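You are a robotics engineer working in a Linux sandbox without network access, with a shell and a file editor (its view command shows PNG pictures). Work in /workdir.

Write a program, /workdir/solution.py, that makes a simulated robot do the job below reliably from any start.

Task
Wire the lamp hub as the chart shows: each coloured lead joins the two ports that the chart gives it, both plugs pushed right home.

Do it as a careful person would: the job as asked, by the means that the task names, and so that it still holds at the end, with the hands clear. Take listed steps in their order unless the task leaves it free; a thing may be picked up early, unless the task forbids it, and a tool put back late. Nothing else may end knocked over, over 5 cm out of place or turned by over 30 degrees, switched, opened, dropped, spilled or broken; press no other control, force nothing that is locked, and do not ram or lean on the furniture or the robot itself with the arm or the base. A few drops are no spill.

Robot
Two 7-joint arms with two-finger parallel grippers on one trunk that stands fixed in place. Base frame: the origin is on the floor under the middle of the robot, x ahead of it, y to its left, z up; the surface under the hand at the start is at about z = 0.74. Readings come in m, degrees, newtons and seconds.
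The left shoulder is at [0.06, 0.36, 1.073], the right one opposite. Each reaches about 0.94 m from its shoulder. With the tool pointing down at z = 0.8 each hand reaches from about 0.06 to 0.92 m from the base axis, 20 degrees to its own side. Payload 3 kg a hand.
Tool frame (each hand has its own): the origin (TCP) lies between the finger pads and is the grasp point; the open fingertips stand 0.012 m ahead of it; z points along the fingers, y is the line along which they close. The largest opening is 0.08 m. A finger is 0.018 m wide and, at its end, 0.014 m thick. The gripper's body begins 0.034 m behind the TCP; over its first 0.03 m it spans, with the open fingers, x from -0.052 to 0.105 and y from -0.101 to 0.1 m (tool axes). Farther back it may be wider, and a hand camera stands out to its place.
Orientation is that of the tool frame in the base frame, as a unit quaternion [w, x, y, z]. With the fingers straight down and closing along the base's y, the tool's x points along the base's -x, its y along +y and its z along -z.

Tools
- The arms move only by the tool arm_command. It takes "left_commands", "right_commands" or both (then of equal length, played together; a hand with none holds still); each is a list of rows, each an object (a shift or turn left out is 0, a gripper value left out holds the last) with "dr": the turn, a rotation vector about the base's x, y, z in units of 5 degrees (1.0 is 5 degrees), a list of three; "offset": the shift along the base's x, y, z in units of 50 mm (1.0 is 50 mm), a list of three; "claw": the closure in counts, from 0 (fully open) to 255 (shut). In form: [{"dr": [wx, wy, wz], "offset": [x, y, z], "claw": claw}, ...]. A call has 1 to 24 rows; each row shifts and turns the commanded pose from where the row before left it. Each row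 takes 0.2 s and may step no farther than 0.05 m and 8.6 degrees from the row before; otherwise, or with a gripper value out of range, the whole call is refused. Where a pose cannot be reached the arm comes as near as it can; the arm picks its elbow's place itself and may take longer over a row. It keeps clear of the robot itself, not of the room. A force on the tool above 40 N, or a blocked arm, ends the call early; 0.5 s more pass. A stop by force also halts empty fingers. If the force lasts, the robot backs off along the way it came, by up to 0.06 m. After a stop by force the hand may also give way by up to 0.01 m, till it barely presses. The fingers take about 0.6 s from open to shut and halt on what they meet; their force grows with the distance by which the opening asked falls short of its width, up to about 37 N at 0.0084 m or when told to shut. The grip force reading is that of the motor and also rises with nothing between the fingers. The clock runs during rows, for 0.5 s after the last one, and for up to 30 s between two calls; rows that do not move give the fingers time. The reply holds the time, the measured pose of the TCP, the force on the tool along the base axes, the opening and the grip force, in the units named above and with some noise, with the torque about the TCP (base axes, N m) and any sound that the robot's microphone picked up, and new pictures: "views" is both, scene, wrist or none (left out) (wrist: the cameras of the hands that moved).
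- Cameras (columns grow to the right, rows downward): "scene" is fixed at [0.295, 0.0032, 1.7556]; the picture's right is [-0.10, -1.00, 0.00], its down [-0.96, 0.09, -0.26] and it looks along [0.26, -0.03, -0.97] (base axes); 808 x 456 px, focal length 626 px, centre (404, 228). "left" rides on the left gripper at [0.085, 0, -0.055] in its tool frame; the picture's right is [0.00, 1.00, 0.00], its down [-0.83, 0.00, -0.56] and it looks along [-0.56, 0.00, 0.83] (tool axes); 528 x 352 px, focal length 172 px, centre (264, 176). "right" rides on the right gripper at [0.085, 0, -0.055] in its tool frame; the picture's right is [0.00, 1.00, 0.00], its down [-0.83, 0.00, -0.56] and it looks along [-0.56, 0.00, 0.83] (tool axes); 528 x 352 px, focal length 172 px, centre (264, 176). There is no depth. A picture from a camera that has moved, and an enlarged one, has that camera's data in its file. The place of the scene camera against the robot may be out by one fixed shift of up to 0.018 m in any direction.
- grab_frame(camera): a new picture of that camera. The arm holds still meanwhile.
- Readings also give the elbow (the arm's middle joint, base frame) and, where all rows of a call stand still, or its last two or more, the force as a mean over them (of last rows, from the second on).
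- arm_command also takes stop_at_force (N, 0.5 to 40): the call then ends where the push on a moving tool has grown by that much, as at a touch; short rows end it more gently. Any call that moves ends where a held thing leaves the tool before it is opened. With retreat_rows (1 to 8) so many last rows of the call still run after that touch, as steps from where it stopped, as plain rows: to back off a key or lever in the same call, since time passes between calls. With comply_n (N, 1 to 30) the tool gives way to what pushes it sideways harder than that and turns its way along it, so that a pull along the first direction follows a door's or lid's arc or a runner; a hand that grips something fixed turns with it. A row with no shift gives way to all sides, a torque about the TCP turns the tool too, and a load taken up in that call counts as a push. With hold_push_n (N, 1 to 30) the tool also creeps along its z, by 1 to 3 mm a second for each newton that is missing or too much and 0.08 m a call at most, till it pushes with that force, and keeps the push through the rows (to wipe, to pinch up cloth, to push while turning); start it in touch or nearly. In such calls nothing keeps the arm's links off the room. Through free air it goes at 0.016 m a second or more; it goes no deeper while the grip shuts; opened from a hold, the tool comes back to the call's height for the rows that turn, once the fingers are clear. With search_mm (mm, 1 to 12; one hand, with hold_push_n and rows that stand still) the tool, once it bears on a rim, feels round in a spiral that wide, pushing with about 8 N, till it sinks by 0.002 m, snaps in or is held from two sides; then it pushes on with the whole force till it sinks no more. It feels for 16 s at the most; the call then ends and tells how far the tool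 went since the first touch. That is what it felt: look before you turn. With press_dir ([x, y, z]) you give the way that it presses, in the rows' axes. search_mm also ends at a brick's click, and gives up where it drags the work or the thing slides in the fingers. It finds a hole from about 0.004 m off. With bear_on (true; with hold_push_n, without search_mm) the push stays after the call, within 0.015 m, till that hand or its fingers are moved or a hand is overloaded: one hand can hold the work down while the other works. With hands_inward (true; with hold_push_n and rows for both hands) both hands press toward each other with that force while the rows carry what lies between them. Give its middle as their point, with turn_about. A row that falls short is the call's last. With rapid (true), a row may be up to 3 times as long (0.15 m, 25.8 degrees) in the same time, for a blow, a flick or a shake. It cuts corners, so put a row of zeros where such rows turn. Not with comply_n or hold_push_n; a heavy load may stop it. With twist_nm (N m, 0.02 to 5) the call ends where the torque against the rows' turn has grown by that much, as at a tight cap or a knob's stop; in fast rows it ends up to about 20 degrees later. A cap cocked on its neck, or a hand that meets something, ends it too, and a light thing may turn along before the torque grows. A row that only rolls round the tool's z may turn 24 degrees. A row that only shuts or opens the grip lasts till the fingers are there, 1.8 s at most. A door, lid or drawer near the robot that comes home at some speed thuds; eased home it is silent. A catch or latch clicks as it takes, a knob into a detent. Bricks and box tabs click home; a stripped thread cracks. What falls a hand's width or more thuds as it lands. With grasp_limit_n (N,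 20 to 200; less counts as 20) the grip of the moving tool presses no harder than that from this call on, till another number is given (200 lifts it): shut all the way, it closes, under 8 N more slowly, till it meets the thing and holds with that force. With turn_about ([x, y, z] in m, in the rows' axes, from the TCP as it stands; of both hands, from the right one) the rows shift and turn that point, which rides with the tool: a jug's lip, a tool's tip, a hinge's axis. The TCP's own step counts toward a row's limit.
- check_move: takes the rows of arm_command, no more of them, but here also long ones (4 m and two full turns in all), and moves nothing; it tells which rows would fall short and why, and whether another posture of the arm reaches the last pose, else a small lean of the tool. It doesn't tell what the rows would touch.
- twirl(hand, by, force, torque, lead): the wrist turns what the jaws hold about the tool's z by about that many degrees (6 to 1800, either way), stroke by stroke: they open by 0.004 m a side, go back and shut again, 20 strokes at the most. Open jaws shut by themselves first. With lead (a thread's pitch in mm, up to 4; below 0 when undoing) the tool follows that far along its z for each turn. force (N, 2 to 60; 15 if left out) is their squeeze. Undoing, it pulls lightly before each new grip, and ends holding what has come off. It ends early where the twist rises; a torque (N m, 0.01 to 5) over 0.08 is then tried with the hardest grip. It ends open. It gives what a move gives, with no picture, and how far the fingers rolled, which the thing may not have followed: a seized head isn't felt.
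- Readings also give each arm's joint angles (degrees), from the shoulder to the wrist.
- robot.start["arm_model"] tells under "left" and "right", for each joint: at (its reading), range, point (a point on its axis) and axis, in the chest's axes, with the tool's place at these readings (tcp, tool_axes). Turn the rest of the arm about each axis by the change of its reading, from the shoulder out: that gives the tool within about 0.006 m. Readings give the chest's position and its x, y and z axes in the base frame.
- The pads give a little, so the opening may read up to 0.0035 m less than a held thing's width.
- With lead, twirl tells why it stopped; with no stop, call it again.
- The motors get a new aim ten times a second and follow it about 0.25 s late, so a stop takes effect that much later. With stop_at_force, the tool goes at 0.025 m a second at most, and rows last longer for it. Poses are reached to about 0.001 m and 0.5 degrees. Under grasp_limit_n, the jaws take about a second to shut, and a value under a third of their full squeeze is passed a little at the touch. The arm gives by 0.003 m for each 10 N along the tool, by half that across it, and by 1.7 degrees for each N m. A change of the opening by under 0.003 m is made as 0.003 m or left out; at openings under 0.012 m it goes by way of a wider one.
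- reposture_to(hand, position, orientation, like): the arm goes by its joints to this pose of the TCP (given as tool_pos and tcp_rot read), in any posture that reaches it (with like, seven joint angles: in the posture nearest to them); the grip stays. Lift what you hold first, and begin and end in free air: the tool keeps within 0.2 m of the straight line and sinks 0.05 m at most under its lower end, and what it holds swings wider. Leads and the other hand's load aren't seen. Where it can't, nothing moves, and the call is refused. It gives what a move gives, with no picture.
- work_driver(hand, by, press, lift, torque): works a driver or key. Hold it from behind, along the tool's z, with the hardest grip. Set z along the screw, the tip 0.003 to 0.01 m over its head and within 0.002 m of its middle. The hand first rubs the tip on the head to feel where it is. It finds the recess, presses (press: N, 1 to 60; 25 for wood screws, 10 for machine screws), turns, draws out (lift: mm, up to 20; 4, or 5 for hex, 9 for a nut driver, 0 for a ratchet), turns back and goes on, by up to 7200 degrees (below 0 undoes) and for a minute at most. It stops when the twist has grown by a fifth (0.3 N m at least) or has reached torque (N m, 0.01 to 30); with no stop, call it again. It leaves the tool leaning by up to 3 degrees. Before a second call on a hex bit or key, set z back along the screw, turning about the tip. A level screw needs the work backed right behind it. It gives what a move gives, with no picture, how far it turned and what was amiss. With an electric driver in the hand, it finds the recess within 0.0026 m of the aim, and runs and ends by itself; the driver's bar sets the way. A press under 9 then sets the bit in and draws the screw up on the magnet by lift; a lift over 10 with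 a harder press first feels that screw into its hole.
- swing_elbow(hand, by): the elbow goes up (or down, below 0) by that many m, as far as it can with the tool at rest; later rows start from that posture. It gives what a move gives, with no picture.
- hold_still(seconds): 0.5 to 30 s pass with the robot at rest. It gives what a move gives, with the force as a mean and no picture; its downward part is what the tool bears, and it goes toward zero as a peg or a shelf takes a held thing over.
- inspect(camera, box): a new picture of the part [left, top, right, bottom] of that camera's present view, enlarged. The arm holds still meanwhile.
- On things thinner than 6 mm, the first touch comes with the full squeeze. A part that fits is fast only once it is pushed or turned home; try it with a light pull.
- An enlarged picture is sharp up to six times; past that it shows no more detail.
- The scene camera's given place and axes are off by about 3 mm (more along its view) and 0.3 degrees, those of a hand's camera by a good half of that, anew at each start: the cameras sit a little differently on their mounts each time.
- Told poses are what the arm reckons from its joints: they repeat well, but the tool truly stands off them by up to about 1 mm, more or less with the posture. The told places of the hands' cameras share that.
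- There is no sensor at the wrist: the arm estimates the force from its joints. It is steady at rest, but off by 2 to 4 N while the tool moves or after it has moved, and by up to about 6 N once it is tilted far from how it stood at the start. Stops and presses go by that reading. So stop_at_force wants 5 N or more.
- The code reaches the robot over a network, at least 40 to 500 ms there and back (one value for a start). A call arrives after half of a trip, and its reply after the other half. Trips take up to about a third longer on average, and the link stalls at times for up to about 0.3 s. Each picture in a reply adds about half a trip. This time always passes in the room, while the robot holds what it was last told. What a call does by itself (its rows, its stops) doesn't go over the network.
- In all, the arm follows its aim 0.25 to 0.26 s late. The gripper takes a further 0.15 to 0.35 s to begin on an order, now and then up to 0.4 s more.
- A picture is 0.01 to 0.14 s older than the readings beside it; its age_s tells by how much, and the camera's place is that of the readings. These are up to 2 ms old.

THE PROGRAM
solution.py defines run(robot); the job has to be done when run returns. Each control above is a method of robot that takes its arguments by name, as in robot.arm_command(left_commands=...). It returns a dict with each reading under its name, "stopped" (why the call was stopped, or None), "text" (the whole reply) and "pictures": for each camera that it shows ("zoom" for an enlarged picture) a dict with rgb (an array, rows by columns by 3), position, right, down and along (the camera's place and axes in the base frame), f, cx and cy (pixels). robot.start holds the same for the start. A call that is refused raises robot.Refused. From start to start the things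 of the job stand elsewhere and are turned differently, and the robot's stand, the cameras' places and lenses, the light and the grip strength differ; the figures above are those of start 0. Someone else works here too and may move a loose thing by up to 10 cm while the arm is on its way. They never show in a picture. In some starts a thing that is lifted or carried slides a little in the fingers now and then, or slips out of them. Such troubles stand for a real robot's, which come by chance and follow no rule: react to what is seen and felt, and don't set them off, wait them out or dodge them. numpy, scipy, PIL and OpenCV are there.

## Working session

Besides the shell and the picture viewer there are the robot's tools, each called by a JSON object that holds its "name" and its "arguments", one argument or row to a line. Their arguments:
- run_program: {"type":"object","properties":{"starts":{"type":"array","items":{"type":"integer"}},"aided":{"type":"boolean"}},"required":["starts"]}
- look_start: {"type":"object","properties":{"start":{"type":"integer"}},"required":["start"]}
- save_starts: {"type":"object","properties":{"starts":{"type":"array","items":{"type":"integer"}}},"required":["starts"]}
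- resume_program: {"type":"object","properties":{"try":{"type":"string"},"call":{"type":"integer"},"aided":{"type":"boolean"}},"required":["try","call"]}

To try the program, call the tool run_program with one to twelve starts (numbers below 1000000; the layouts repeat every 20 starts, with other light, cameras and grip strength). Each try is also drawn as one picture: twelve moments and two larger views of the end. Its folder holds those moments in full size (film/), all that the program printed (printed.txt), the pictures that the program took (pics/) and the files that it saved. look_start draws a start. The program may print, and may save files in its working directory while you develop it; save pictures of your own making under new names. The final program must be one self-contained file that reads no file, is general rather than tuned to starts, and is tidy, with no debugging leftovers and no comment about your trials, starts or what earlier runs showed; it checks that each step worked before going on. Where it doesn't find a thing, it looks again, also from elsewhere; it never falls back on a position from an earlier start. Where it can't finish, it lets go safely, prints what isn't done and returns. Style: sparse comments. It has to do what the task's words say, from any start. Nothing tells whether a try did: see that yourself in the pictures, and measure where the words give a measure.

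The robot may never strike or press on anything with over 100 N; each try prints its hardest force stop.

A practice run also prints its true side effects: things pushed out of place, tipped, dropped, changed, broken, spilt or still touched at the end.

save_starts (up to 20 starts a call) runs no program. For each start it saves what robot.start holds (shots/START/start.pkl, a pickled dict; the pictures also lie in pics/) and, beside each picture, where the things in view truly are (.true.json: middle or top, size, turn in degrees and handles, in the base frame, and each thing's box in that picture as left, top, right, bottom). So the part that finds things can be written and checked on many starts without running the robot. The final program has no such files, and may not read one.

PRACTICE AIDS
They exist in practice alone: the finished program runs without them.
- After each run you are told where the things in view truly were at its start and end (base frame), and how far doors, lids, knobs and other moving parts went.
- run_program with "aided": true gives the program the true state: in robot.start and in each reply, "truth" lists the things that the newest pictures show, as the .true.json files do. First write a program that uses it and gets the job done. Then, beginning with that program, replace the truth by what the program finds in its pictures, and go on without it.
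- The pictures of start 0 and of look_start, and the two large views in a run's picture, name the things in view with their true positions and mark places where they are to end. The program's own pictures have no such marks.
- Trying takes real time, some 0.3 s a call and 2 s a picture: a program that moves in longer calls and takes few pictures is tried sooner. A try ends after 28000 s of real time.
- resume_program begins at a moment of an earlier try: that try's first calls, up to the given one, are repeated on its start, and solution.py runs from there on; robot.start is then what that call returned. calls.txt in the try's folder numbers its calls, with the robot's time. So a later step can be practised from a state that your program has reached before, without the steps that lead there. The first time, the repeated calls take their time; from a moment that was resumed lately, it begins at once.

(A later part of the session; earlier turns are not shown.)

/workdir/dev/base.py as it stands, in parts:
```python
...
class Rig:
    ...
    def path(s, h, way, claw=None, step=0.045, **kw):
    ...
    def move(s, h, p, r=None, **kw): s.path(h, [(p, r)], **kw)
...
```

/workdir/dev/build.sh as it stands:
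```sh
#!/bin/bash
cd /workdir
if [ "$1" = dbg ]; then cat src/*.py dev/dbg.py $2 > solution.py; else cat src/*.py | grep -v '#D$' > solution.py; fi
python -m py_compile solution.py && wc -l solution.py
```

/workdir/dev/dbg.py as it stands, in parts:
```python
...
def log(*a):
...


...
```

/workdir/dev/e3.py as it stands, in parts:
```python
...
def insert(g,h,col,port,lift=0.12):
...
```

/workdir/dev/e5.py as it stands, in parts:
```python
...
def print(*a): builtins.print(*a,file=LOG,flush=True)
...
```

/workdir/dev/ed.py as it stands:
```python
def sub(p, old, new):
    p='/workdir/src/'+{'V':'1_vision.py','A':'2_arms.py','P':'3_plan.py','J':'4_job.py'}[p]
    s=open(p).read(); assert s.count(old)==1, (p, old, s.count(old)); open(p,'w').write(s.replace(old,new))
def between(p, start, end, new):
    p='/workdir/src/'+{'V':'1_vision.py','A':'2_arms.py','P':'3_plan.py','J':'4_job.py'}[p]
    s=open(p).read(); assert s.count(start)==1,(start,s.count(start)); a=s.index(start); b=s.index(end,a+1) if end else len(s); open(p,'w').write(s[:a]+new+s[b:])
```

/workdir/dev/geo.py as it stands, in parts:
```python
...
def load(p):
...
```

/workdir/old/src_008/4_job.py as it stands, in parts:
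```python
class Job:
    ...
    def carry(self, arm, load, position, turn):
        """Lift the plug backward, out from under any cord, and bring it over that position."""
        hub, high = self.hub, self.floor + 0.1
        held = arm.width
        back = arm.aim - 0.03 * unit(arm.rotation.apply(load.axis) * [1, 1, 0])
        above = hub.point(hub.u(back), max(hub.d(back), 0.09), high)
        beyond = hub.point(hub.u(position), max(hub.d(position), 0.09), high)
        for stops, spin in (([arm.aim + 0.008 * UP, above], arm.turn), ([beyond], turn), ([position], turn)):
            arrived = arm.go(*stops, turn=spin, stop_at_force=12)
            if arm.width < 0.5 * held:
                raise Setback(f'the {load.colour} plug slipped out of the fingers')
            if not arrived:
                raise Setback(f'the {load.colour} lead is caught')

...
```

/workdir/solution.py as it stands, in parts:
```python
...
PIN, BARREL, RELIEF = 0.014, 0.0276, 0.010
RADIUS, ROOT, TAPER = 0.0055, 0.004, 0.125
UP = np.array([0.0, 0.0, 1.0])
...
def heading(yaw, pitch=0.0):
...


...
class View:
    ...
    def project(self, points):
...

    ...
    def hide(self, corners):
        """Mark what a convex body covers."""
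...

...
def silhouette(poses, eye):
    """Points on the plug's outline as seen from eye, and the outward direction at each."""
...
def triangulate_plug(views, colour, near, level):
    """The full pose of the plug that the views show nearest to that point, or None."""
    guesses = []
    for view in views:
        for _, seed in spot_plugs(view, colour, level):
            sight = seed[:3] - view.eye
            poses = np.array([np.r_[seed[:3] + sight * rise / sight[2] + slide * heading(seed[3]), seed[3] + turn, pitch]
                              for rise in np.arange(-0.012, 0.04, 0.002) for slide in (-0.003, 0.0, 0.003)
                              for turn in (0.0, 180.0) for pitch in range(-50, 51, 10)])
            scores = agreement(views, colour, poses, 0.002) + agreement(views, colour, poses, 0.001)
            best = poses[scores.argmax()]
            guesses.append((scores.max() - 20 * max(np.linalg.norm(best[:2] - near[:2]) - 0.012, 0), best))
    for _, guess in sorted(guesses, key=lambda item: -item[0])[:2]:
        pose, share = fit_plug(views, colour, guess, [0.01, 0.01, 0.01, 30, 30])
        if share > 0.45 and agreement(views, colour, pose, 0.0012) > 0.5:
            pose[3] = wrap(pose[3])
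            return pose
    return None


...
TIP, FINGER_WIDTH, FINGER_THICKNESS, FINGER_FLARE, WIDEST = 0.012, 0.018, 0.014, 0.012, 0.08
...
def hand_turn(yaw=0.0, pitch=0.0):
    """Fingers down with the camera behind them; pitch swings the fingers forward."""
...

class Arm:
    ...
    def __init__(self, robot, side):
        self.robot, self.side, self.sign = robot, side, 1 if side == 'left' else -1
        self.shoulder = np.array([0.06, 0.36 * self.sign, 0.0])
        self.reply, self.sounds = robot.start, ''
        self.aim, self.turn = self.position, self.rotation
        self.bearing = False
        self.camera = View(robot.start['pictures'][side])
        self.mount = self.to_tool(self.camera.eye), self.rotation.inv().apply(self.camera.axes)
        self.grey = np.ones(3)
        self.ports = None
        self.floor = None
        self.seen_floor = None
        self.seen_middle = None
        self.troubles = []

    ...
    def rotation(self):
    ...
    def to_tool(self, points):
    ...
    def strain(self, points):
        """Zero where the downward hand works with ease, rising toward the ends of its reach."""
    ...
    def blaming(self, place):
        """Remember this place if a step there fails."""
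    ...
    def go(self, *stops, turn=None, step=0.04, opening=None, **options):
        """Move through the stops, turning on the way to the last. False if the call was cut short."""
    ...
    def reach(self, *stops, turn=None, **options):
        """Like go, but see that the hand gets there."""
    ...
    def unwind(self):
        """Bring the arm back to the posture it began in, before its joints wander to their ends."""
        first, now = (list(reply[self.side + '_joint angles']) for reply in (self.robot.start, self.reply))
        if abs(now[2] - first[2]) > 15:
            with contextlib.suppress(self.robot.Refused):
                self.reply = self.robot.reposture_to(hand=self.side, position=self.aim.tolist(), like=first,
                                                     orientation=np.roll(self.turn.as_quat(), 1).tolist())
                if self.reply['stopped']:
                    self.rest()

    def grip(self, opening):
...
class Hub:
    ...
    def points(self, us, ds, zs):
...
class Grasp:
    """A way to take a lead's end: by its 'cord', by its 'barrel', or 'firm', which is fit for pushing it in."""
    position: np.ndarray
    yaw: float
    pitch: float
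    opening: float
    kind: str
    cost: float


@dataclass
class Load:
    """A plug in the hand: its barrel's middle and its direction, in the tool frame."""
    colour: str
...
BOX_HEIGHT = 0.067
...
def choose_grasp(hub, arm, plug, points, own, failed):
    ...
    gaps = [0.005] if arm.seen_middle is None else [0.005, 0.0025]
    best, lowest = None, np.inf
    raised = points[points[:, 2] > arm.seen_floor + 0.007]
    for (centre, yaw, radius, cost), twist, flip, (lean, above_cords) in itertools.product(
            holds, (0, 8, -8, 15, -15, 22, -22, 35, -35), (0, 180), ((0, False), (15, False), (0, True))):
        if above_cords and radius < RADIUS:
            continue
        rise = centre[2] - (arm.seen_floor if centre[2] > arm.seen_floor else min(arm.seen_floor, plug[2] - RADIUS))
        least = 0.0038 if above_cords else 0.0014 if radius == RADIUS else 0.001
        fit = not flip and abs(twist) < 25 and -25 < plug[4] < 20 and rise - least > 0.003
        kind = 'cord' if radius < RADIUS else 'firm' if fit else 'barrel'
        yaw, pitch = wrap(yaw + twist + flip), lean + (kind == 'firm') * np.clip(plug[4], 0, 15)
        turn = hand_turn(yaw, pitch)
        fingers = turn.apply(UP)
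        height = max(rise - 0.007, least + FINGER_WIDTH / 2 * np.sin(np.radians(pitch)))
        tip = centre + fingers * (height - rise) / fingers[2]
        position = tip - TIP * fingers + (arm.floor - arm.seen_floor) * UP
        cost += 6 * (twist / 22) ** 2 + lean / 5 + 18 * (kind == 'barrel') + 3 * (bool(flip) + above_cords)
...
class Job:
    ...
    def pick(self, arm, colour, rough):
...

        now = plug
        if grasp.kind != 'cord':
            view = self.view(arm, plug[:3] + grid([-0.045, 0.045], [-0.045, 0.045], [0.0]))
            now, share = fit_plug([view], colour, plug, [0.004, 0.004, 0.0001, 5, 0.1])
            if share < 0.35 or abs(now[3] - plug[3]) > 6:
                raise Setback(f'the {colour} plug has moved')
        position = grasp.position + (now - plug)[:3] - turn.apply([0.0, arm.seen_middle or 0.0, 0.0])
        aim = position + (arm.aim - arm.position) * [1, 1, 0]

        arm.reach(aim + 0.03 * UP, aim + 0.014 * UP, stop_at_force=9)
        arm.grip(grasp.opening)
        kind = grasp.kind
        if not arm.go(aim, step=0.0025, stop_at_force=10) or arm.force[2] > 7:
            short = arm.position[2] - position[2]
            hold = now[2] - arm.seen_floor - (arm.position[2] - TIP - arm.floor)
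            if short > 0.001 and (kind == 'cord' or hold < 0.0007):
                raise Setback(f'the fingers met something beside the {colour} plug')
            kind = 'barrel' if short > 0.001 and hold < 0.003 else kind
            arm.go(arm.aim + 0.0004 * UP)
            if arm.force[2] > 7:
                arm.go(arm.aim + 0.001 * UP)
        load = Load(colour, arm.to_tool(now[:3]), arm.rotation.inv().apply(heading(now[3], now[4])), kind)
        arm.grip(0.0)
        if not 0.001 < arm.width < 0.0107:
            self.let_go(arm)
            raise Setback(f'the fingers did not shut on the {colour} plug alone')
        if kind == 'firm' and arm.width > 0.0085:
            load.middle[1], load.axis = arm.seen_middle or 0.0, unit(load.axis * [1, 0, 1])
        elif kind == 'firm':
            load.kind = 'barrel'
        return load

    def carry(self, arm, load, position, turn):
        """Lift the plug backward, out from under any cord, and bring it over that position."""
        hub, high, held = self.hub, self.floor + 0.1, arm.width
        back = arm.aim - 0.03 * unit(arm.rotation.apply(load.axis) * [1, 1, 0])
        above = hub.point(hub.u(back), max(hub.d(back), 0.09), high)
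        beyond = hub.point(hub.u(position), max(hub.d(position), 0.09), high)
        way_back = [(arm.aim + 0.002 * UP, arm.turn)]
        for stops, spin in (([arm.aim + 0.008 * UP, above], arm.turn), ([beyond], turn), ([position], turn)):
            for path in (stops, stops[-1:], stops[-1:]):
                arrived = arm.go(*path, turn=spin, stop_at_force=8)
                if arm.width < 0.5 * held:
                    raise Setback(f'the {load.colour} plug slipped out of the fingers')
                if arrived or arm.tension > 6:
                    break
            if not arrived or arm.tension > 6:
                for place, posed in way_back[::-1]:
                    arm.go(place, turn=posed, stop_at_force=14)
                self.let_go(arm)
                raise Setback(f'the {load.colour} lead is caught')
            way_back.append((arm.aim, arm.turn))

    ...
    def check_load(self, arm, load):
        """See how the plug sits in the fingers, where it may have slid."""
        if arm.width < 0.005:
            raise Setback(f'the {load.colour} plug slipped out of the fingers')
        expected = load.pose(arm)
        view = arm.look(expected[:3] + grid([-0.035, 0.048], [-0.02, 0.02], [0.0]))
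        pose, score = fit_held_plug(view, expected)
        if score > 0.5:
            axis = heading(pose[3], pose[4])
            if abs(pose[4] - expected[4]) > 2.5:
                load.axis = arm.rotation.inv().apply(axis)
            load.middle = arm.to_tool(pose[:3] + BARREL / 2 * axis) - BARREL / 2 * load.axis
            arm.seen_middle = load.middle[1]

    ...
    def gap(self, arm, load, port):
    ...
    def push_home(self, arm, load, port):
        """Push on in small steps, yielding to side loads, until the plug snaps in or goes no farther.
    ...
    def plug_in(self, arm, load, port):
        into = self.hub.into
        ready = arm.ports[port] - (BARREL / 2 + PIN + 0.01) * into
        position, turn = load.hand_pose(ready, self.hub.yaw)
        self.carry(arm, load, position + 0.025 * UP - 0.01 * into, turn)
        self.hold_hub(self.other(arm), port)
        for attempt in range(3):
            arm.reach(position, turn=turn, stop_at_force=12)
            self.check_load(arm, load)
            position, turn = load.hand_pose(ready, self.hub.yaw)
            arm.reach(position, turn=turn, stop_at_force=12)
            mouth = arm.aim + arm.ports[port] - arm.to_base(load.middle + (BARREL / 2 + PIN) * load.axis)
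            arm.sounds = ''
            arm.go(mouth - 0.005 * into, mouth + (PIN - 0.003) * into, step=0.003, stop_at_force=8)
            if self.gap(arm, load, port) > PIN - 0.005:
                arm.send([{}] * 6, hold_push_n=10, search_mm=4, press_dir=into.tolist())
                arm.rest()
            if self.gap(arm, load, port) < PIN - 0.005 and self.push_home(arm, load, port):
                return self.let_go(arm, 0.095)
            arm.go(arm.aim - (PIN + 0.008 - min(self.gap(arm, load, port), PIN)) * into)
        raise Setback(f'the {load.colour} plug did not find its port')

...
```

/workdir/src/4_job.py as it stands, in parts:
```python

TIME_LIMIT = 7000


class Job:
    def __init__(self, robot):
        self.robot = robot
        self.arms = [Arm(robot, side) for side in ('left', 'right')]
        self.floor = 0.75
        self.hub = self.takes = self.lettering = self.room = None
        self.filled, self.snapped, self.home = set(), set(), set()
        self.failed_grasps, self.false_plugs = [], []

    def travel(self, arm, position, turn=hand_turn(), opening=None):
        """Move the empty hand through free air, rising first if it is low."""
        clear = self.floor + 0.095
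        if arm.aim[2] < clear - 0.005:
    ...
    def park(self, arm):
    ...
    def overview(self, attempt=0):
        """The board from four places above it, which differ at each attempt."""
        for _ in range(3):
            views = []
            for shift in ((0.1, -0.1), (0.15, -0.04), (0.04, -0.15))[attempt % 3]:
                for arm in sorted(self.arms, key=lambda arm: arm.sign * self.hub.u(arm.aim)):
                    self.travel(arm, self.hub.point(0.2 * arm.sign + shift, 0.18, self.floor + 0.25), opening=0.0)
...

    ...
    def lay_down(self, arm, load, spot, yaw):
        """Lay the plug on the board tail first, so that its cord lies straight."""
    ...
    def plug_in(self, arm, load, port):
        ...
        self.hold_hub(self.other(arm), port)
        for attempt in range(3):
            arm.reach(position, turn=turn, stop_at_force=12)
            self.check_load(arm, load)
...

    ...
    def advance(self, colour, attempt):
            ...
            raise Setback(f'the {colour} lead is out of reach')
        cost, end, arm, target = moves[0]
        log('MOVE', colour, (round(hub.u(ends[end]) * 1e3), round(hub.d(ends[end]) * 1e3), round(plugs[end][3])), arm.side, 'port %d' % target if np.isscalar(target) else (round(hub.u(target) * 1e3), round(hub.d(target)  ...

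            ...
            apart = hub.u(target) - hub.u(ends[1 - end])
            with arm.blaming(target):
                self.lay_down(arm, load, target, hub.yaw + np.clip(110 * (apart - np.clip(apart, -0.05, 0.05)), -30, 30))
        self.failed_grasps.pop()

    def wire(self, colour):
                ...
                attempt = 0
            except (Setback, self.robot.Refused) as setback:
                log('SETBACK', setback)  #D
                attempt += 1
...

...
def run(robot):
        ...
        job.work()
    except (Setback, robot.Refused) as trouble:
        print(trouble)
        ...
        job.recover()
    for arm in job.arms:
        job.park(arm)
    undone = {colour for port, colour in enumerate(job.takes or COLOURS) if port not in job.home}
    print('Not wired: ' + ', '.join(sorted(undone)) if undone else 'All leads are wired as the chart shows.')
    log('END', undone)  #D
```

```bash
cd /workdir/dev; python - <<'EOF'
from ed import *
sub('J','aim = position + (arm.aim - arm.position) * [1, 1, 0]\n\n','aim = position + (arm.aim - arm.position) * [1, 1, 0.75]\n\n')
sub('P','0.0014 if radius == RADIUS else 0.001\n','0.0014 if radius == RADIUS else 0.0012\n')
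sub('J',"if kind == 'firm' and arm.width > 0.0085:","if kind == 'firm' and arm.width > 0.0089:")
sub('A','''    kind: str

    def pose(self, arm):''','''    kind: str
    width: float = 2 * RADIUS

    def held(self, arm):
        return arm.width > 0.5 * self.width

    def pose(self, arm):''')
sub('J','''        load = Load(colour, arm.to_tool(now[:3]), arm.rotation.inv().apply(heading(now[3], now[4])), kind)
        arm.grip(0.0)
''','''        load = Load(colour, arm.to_tool(now[:3]), arm.rotation.inv().apply(heading(now[3], now[4])), kind)
        arm.grip(0.0)
        load.width = arm.width
''')
sub('J','hub, high, held = self.hub, self.floor + 0.1, arm.width','hub, high = self.hub, self.floor + 0.1')
sub('J','if arm.width < 0.5 * held:','if not load.held(arm):')
sub('J','        if arm.width < 0.005:\n','        if not load.held(arm):\n')
sub('J','''            if self.gap(arm, load, port) > PIN - 0.005:
                arm.send''','''            if load.held(arm) and self.gap(arm, load, port) > PIN - 0.005:
                arm.send''')
sub('J','''            if self.gap(arm, load, port) < PIN - 0.005 and self.push_home(arm, load, port):''',
'''            if not load.held(arm) or self.gap(arm, load, port) < PIN - 0.005 and self.push_home(arm, load, port):''')
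EOF
cd ..; dev/build.sh; python - <<'EOF'
import ast,re,collections
src=open('/workdir/solution.py').read(); t=ast.parse(src)
words=collections.Counter(re.findall(r'\w+',src))
defs=set()
for n in ast.walk(t):
    if isinstance(n,(ast.FunctionDef,ast.ClassDef)): defs.add(n.name)
    if isinstance(n,ast.Attribute) and isinstance(n.ctx,ast.Store): defs.add(n.attr)
    if isinstance(n,ast.alias): defs.add(n.asname or n.name)
for n in t.body:
    if isinstance(n,ast.Assign):
        defs|={x.id for x in ast.walk(n) if isinstance(x,ast.Name) and isinstance(x.ctx,ast.Store)}
print('once:',[d for d in defs if words[d]<2])
loads={n.attr for n in ast.walk(t) if isinstance(n,ast.Attribute) and isinstance(n.ctx,ast.Load)}
print('attr never read:',{n.attr for n in ast.walk(t) if isinstance(n,ast.Attribute) and isinstance(n.ctx,ast.Store)}-loads)
for f in ast.walk(t):
    if isinstance(f,ast.FunctionDef):
        st={x.id for x in ast.walk(f) if isinstance(x,ast.Name) and isinstance(x.ctx,ast.Store)}|{a.arg for a in f.args.args}|{h.name for h in ast.walk(f) if isinstance(h,ast.ExceptHandler) and h.name}
        ld={x.id for x in ast.walk(f) if isinstance(x,ast.Name) and isinstance(x.ctx,ast.Load)}
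        if st-ld-{'_','self'}: print(f.name,st-ld-{'_','self'})
print('long:',[(i+1,len(l)) for i,l in enumerate(src.split('\n')) if len(l)>120])
print([l for l in src.split('\n') if re.search(r'\blog\b|keep\(|Spy|trace|open\(',l)])
EOF
```

```text
1438 solution.py
once: []
attr never read: set()
plug_in {'attempt'}
advance {'cost'}
wire {'setback'}
work {'setback'}
long: [(265, 122), (322, 121), (539, 124), (649, 126), (677, 124), (913, 122), (1058, 123), (1077, 123), (1300, 124), (1329, 123), (1370, 121), (1399, 121)]
['    shine = np.log(view.lookup(view.rgb.min(2), pixels, 0) + 10).reshape(5, 13).mean(0)', '    dy, dx = np.gradient(cv2.GaussianBlur(np.log(view.rgb + 15), (0, 0), 1.2), axis=(0, 1))', '        grey = np.log(view.rgb.mean(2) + 10)']
```

```bash
cd /workdir; for n in 265 322 539 649 677 913 1058 1077 1300 1329 1370 1399; do sed -n ${n}p solution.py; done
```

```text
            return np.concatenate([np.sum((view.project(silhouette(trial, view.eye)[0][good]) - edge) * normal, 1) * scale
            poses = np.array([np.r_[seed[:3] + sight * rise / sight[2] + slide * heading(seed[3]), seed[3] + turn, pitch]
        return self.strain(points) + sum(1.5 * (np.linalg.norm(points - place, axis=-1) < 0.025) for place in self.troubles)
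    SEARCH = ((0.003, 40, np.arange(-24, 25, 1.5)), (0.001, 5, np.linspace(-1, 1, 9)), (0.0003, 5, np.linspace(-0.2, 0.2, 9)))
            move[:2] += cell * Rotation.from_euler('z', move[2], degrees=True).apply([row - margin, column - margin, 0])[:2]
        view.hide(hub.points(hub.places[[0, -1]] + [0.04, -0.04], [0.009, -0.06], self.floor + np.array([0, BOX_HEIGHT])))
        """Look at a plug from three sides, and farther along its cord if it is hemmed in. Returns its pose and a grasp."""
                old, new = [(seen - (centre + farther) / 2)[:, :2] @ (farther - centre)[:2] > 0 for seen in (points, more)]
        position = middle - (BARREL + FINGER_WIDTH + 0.004) / 2 * hub.into + (TIP - 0.007 + arm.floor - arm.seen_floor) * UP
                arm.go(np.r_[spot[:2], max(arm.aim[2], self.floor + 0.06)], turn=hand_turn(self.hub.yaw), stop_at_force=10)
                self.lay_down(arm, load, target, hub.yaw + np.clip(110 * (apart - np.clip(apart, -0.05, 0.05)), -30, 30))
        level = {port: np.median([gaps[other] for other in sorted(self.snapped, key=lambda k: abs(k - port))[:5]] or [0])
```

```bash
cd /workdir/dev; python - <<'EOF'
from ed import *
sub('V','''            return np.concatenate([np.sum((view.project(silhouette(trial, view.eye)[0][good]) - edge) * normal, 1) * scale
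                                   for view, good, normal, edge, scale in marks])''',
'''            return np.concatenate([
                scale * np.sum((view.project(silhouette(trial, view.eye)[0][good]) - edge) * normal, 1)
                for view, good, normal, edge, scale in marks])''')
sub('V','''            sight = seed[:3] - view.eye
            poses = np.array([np.r_[seed[:3] + sight * rise / sight[2] + slide * heading(seed[3]), seed[3] + turn, pitch]
''','''            sight, yaw = seed[:3] - view.eye, seed[3]
            poses = np.array([np.r_[seed[:3] + sight * rise / sight[2] + slide * heading(yaw), yaw + turn, pitch]
''')
sub('A','''        return self.strain(points) + sum(1.5 * (np.linalg.norm(points - place, axis=-1) < 0.025) for place in self.troubles)''',
'''        failures = sum(np.linalg.norm(points - place, axis=-1) < 0.025 for place in self.troubles)
        return self.strain(points) + 1.5 * failures''')
sub('A','''    SEARCH = ((0.003, 40, np.arange(-24, 25, 1.5)), (0.001, 5, np.linspace(-1, 1, 9)), (0.0003, 5, np.linspace(-0.2, 0.2, 9)))''',
'''    # From coarse to fine: the size of a cell, the cells searched each way, the turns tried.
    SEARCH = ((0.003, 40, np.arange(-24, 25, 1.5)),
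              (0.001, 5, np.linspace(-1, 1, 9)),
              (0.0003, 5, np.linspace(-0.2, 0.2, 9)))''')
sub('A','''            move[:2] += cell * Rotation.from_euler('z', move[2], degrees=True).apply([row - margin, column - margin, 0])[:2]''',
'''            move[:2] += cell * np.array([row - margin, column - margin]) @ heading(move[2] + np.array([0, 90]))[:, :2]''')
sub('A','''        self.floor = None
        self.seen_floor = None
        self.seen_middle = None
''','''        self.floor = self.seen_floor = None  # the board's level by touch and by camera
        self.seen_middle = None  # where, across the fingers, the camera sees a held plug
''')
sub('J','''        view.hide(hub.points(hub.places[[0, -1]] + [0.04, -0.04], [0.009, -0.06], self.floor + np.array([0, BOX_HEIGHT])))''',
'''        view.hide(hub.points(hub.places[[0, -1]] + [0.04, -0.04], [0.009, -0.06], [0, BOX_HEIGHT]) + self.floor * UP)''')
sub('J','"""Look at a plug from three sides, and farther along its cord if it is hemmed in. Returns its pose and a grasp."""',
'"""A plug\'s pose and a grasp for it, from three sides and, if it is hemmed in, from farther along its cord."""')
sub('J','''                old, new = [(seen - (centre + farther) / 2)[:, :2] @ (farther - centre)[:2] > 0 for seen in (points, more)]
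''','''                halfway, onward = (centre + farther) / 2, (farther - centre) * [1, 1, 0]
                old, new = [(seen - halfway) @ onward > 0 for seen in (points, more)]
''')
sub('J','''        position = middle - (BARREL + FINGER_WIDTH + 0.004) / 2 * hub.into + (TIP - 0.007 + arm.floor - arm.seen_floor) * UP
        position -= turn.apply([0.0, arm.seen_middle or 0.0, 0.0])
''','''        position = middle - (BARREL + FINGER_WIDTH + 0.004) / 2 * hub.into
        position += (TIP - 0.007 + arm.floor - arm.seen_floor) * UP - turn.apply([0.0, arm.seen_middle or 0.0, 0.0])
''')
sub('J','''                arm.go(np.r_[spot[:2], max(arm.aim[2], self.floor + 0.06)], turn=hand_turn(self.hub.yaw), stop_at_force=10)
''','''                above = np.r_[spot[:2], max(arm.aim[2], self.floor + 0.06)]
                arm.go(above, turn=hand_turn(self.hub.yaw), stop_at_force=10)
''')
sub('J','''            with arm.blaming(target):
                self.lay_down(arm, load, target, hub.yaw + np.clip(110 * (apart - np.clip(apart, -0.05, 0.05)), -30, 30))
''','''            splay = np.clip(110 * (apart - np.clip(apart, -0.05, 0.05)), -30, 30)
            with arm.blaming(target):
                self.lay_down(arm, load, target, hub.yaw + splay)
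''')
sub('J','''        level = {port: np.median([gaps[other] for other in sorted(self.snapped, key=lambda k: abs(k - port))[:5]] or [0])
                 for port in gaps}
        self.home = {port for port in gaps if gaps[port] < level[port] + 0.0022}
''','''        self.home = set()
        for port in gaps:
            neighbours = sorted(self.snapped, key=lambda other: abs(other - port))[:5]
            if gaps[port] < np.median([gaps[other] for other in neighbours] or [0]) + 0.0022:
                self.home.add(port)
''')
sub('J','''        for attempt in range(3):
            arm.reach(position, turn=turn, stop_at_force=12)''','''        for _ in range(3):
            arm.reach(position, turn=turn, stop_at_force=12)''')
sub('J','        cost, end, arm, target = moves[0]\n','        _, end, arm, target = moves[0]\n')
sub('J',"'cost %.1f' % cost)  #D","'cost %.1f' % moves[0][0])  #D")
s=open('../src/4_job.py').read().replace('self.robot.Refused) as setback:','self.robot.Refused):').replace("log('SETBACK', setback)","log('SETBACK', __import__('sys').exc_info()[1])")
open('../src/4_job.py','w').write(s)
sub('J','TIME_LIMIT = 7000\n','TIME_LIMIT = 7000\nROUGH_LEVEL = 0.75  # of the board, until it has been felt\n')
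sub('J','self.floor = 0.75\n','self.floor = ROUGH_LEVEL\n')
EOF
cd ..; dev/build.sh; awk 'length>120{print FILENAME": "FNR": "length}' solution.py; python - <<'EOF'
import numpy as np
from scipy.spatial.transform import Rotation
import sys; sys.path.insert(0,'/workdir')
import solution as S
a=Rotation.from_euler('z',17,degrees=True).apply([3,-5,0])[:2]*0.003
b=0.003*np.array([3,-5])@S.heading(17+np.array([0,90]))[:,:2]
print(a,b)
EOF
sed -n '/^class Job/,$p' solution.py | sed -n '195,330p'
```

```text
1448 solution.py
[ 0.01299232 -0.01171323] [ 0.01299232 -0.01171323]
                halfway, onward = (centre + farther) / 2, (farther - centre) * [1, 1, 0]
                old, new = [(seen - halfway) @ onward > 0 for seen in (points, more)]
                points, labels = np.r_[points[~old], more[new]], np.r_[labels[~old], more_labels[new]]
                grasp = choose_grasp(hub, arm, plug, points, labels == own, self.failed_grasps)
        return plug, grasp

    def pick(self, arm, colour, rough):
        plug, grasp = self.study(arm, colour, rough)
        self.failed_grasps.append(grasp.position)
        turn = hand_turn(grasp.yaw, grasp.pitch)
        self.travel(arm, np.r_[grasp.position[:2], self.floor + 0.095], turn)
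        arm.reach(grasp.position + 0.05 * UP, stop_at_force=10)

        now = plug
        if grasp.kind != 'cord':
            view = self.view(arm, plug[:3] + grid([-0.045, 0.045], [-0.045, 0.045], [0.0]))
            now, share = fit_plug([view], colour, plug, [0.004, 0.004, 0.0001, 5, 0.1])
            if share < 0.35 or abs(now[3] - plug[3]) > 6:
                raise Setback(f'the {colour} plug has moved')
        position = grasp.position + (now - plug)[:3] - turn.apply([0.0, arm.seen_middle or 0.0, 0.0])
        aim = position + (arm.aim - arm.position) * [1, 1, 0.75]

        arm.reach(aim + 0.03 * UP, aim + 0.014 * UP, stop_at_force=9)
        arm.grip(grasp.opening)
        kind = grasp.kind
        if not arm.go(aim, step=0.0025, stop_at_force=10) or arm.force[2] > 7:
            short = arm.position[2] - position[2]
            hold = now[2] - arm.seen_floor - (arm.position[2] - TIP - arm.floor)
            if short > 0.001 and (kind == 'cord' or hold < 0.0007):
                raise Setback(f'the fingers met something beside the {colour} plug')
            kind = 'barrel' if short > 0.001 and hold < 0.003 else kind
            arm.go(arm.aim + 0.0004 * UP)
            if arm.force[2] > 7:
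                arm.go(arm.aim + 0.001 * UP)
        load = Load(colour, arm.to_tool(now[:3]), arm.rotation.inv().apply(heading(now[3], now[4])), kind)
        arm.grip(0.0)
        load.width = arm.width
        if not 0.001 < arm.width < 0.0107:
            self.let_go(arm)
            raise Setback(f'the fingers did not shut on the {colour} plug alone')
        if kind == 'firm' and arm.width > 0.0089:
            load.middle[1], load.axis = arm.seen_middle or 0.0, unit(load.axis * [1, 0, 1])
        elif kind == 'firm':
            load.kind = 'barrel'
        return load

    def carry(self, arm, load, position, turn):
        """Lift the plug backward, out from under any cord, and bring it over that position."""
        hub, high = self.hub, self.floor + 0.1
        back = arm.aim - 0.03 * unit(arm.rotation.apply(load.axis) * [1, 1, 0])
        above = hub.point(hub.u(back), max(hub.d(back), 0.09), high)
        beyond = hub.point(hub.u(position), max(hub.d(position), 0.09), high)
        way_back = [(arm.aim + 0.002 * UP, arm.turn)]
        for stops, spin in (([arm.aim + 0.008 * UP, above], arm.turn), ([beyond], turn), ([position], turn)):
            for path in (stops, stops[-1:], stops[-1:]):
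                arrived = arm.go(*path, turn=spin, stop_at_force=8)
                if not load.held(arm):
                    raise Setback(f'the {load.colour} plug slipped out of the fingers')
                if arrived or arm.tension > 6:
                    break
            if not arrived or arm.tension > 6:
                for place, posed in way_back[::-1]:
                    arm.go(place, turn=posed, stop_at_force=14)
                self.let_go(arm)
                raise Setback(f'the {load.colour} lead is caught')
            way_back.append((arm.aim, arm.turn))

    def lay_down(self, arm, load, spot, yaw):
        """Lay the plug on the board tail first, so that its cord lies straight."""
        hand_yaw = angles(load.hand_pose(spot, yaw)[1].apply([-1, 0, 0]))[0]
        yaw += np.clip(hand_yaw, *arm.yaw_range(spot)) - hand_yaw
        position, turn = load.hand_pose(spot, yaw)
        position[2] = arm.floor + TIP + 0.003
        self.carry(arm, load, position + 0.02 * heading(yaw) + 0.04 * UP, turn)
        arm.go(position + 0.008 * UP, position, step=0.003, stop_at_force=7)
        self.let_go(arm)

    def drag_clear(self, arm, load):
        """Draw the plug by its cord, low over the board, to a freer place close by."""
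        hub, plug = self.hub, arm.to_base(load.middle)
        back = unit((arm.position - plug) * [1, 1, 0])

        def extra_cost(points):
            way = (points - plug) * [1, 1, 0]
            cramped = hub.d(arm.position + way) < min(hub.d(arm.position), 0.11)
            return (((np.linalg.norm(way, axis=-1) - 0.06) / 0.025) ** 2 + 4 * (1 - unit(way) @ back)
                    + 100 * cramped + np.minimum(arm.strain(arm.position + way), 50))
        way = (self.room.best(extra_cost) - plug) * [1, 1, 0]
        low = np.r_[arm.aim[:2], max(arm.aim[2], arm.floor + TIP + 0.008)]
        hop = 0.045 * UP * (self.room.clearance(low + np.linspace(0.3, 1, 8)[:, None] * way) < 0.016)
        for _ in range(2):
            stops = [low, low + 0.2 * way + hop, low + 0.8 * way + hop, low + way]
            if arm.go(*[stop for stop in stops if (stop - arm.aim) @ way > -1e-5], step=0.01, stop_at_force=8):
                break
            if arm.tension > 5:
                arm.go(arm.aim - 0.01 * unit(way))
                break
        self.let_go(arm)

    def let_go(self, arm, height=0.18):
        arm.grip(max(0.02, arm.width + 0.008))
        self.withdraw(arm, height)

    def withdraw(self, arm, height=0.18):
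        """Rise slowly, and shut the fingers on the way to feel that they are empty.

        A cord that pulls is shed by giving way to it, and what is wedged between the fingers by opening them wide."""
        level = low = self.floor + BOX_HEIGHT + TIP + 0.003
        for _ in range(12):
            risen = arm.go(np.r_[arm.aim[:2], max(level, arm.aim[2])], stop_at_force=7)
            if arm.tension > 6:
                arm.go(arm.aim + 0.012 * unit(arm.force * [1, 1, 0.3]), stop_at_force=8)
                arm.grip(0.013)
            elif risen:
                arm.grip(0.0)
                if arm.width > 0.001:
                    arm.go(np.r_[arm.aim[:2], low], stop_at_force=7)
                    arm.grip(0.06)
                    height = max(height, 0.14)
                elif level >= self.floor + height:
                    return
                level = self.floor + height

    def check_load(self, arm, load):
        """See how the plug sits in the fingers, where it may have slid."""
        if not load.held(arm):
            raise Setback(f'the {load.colour} plug slipped out of the fingers')
        expected = load.pose(arm)
        view = arm.look(expected[:3] + grid([-0.035, 0.048], [-0.02, 0.02], [0.0]))
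        pose, score = fit_held_plug(view, expected)
        if score > 0.5:
            axis = heading(pose[3], pose[4])
            if abs(pose[4] - expected[4]) > 2.5:
                load.axis = arm.rotation.inv().apply(axis)
            load.middle = arm.to_tool(pose[:3] + BARREL / 2 * axis) - BARREL / 2 * load.axis
            arm.seen_middle = load.middle[1]
```

```bash
cd /workdir/dev; python - <<'EOF'
from ed import *
s=open('../src/4_job.py').read()
s=s.replace('except (Setback, self.robot.Refused):','except self.failures:')
open('../src/4_job.py','w').write(s)
sub('J','''        self.robot = robot
        self.arms = [''','''        self.robot = robot
        self.failures = Setback, robot.Refused, ValueError
        self.arms = [''')
sub('J','except (Setback, robot.Refused) as trouble:','except job.failures as trouble:')
sub('J','''    for arm in job.arms:
        job.park(arm)
''','''    for arm in job.arms:
        with contextlib.suppress(*job.failures):
            job.park(arm)
''')
EOF
cd ..; dev/build.sh dbg; dev/build.sh; sed -n '/def advance/,$p' solution.py; cp -r src old/src_run019; cp solution.py old/final_019.py
```

```text
1544 solution.py
1450 solution.py
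    def advance(self, colour, attempt):
        """Make one move toward wiring this lead."""
        views = self.overview(attempt)
        hub, ports = self.hub, self.open_ports(colour)
        plugs = self.loose_plugs(views, colour)
        if len(plugs) < len(ports):
            raise Setback(f'a {colour} plug was not found')
        ends = [pose[:3] for pose in plugs] + [hub.ports[port] for port in self.filled if self.takes[port] == colour]
        self.room = Room(hub, views, self.floor, COLOURS.index(colour))
        moves = rank_moves(hub, self.arms, ends, ports, self.room)
        if not moves:
            raise Setback(f'the {colour} lead is out of reach')
        _, end, arm, target = moves[0]

        self.take_turn(arm)
        with arm.blaming(ends[end]):
            load = self.pick(arm, colour, plugs[end])
        if load.kind == 'cord':
            self.drag_clear(arm, load)
        elif np.isscalar(target) and load.kind == 'firm':
            with arm.blaming(hub.ports[target] - BARREL / 2 * hub.into):
                self.plug_in(arm, load, target)
                self.check_port(arm, target)
                self.release_hub()
                if target not in self.filled:
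                    raise Setback(f'the {colour} plug did not stay in its port')
        else:
            if np.isscalar(target):
                arm.troubles.append(ends[end])
                target = self.room.best(lambda points: excess(np.linalg.norm(points - arm.aim, axis=-1), 0.1)
                                        + np.minimum(arm.trouble(points), 50))
            apart = hub.u(target) - hub.u(ends[1 - end])
            splay = np.clip(110 * (apart - np.clip(apart, -0.05, 0.05)), -30, 30)
            with arm.blaming(target):
                self.lay_down(arm, load, target, hub.yaw + splay)
        self.failed_grasps.pop()

    def wire(self, colour):
        attempt = 0
        for _ in range(14):
            if not self.open_ports(colour) or max(arm.reply['time'] for arm in self.arms) > TIME_LIMIT:
                return
            try:
                self.advance(colour, attempt)
                attempt = 0
            except self.failures:
                attempt += 1
                self.recover()
            if attempt == 4 and not self.filled:
                self.find_ports()

    def check_all(self, attempt):
        """Look at every port. A plug is home if it stands no prouder than its neighbours that snapped in."""
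        self.overview(attempt)
        owners = [self.arms[int(place < 0)] for place in self.hub.places]
        gaps = {}
        for port, arm in enumerate(owners):
            self.take_turn(arm)
            gap = self.seat_gap(arm, port)
            if gap is not None:
                gaps[port] = gap
        self.filled = set(gaps)
        self.snapped &= self.filled
        self.home = set()
        for port in gaps:
            neighbours = sorted(self.snapped, key=lambda other: abs(other - port))[:5]
            if gaps[port] < np.median([gaps[other] for other in neighbours] or [0]) + 0.0022:
                self.home.add(port)
        for port in sorted(self.filled - self.home):
            self.snapped.discard(port)
            self.take_turn(owners[port])
            self.check_port(owners[port], port)
            self.release_hub()

    def work(self):
        self.find_ports()
        self.find_wiring()
        views = self.overview()
        self.room = Room(self.hub, views, self.floor)
        for arm in self.arms:
            self.feel_floor(arm)
        self.floor = np.mean([arm.floor for arm in self.arms])
        order = wiring_order(self.hub, self.takes, {colour: self.loose_plugs(views, colour) for colour in COLOURS})
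        for attempt in range(4):
            for colour in order:
                self.wire(colour)
            try:
                self.check_all(attempt)
            except self.failures:
                self.recover()
            if len(self.home) == len(self.takes):
                break


def run(robot):
    job = Job(robot)
    try:
        job.work()
    except job.failures as trouble:
        print(trouble)
        job.recover()
    for arm in job.arms:
        with contextlib.suppress(*job.failures):
            job.park(arm)
    undone = {colour for port, colour in enumerate(job.takes or COLOURS) if port not in job.home}
    print('Not wired: ' + ', '.join(sorted(undone)) if undone else 'All leads are wired as the chart shows.')
```

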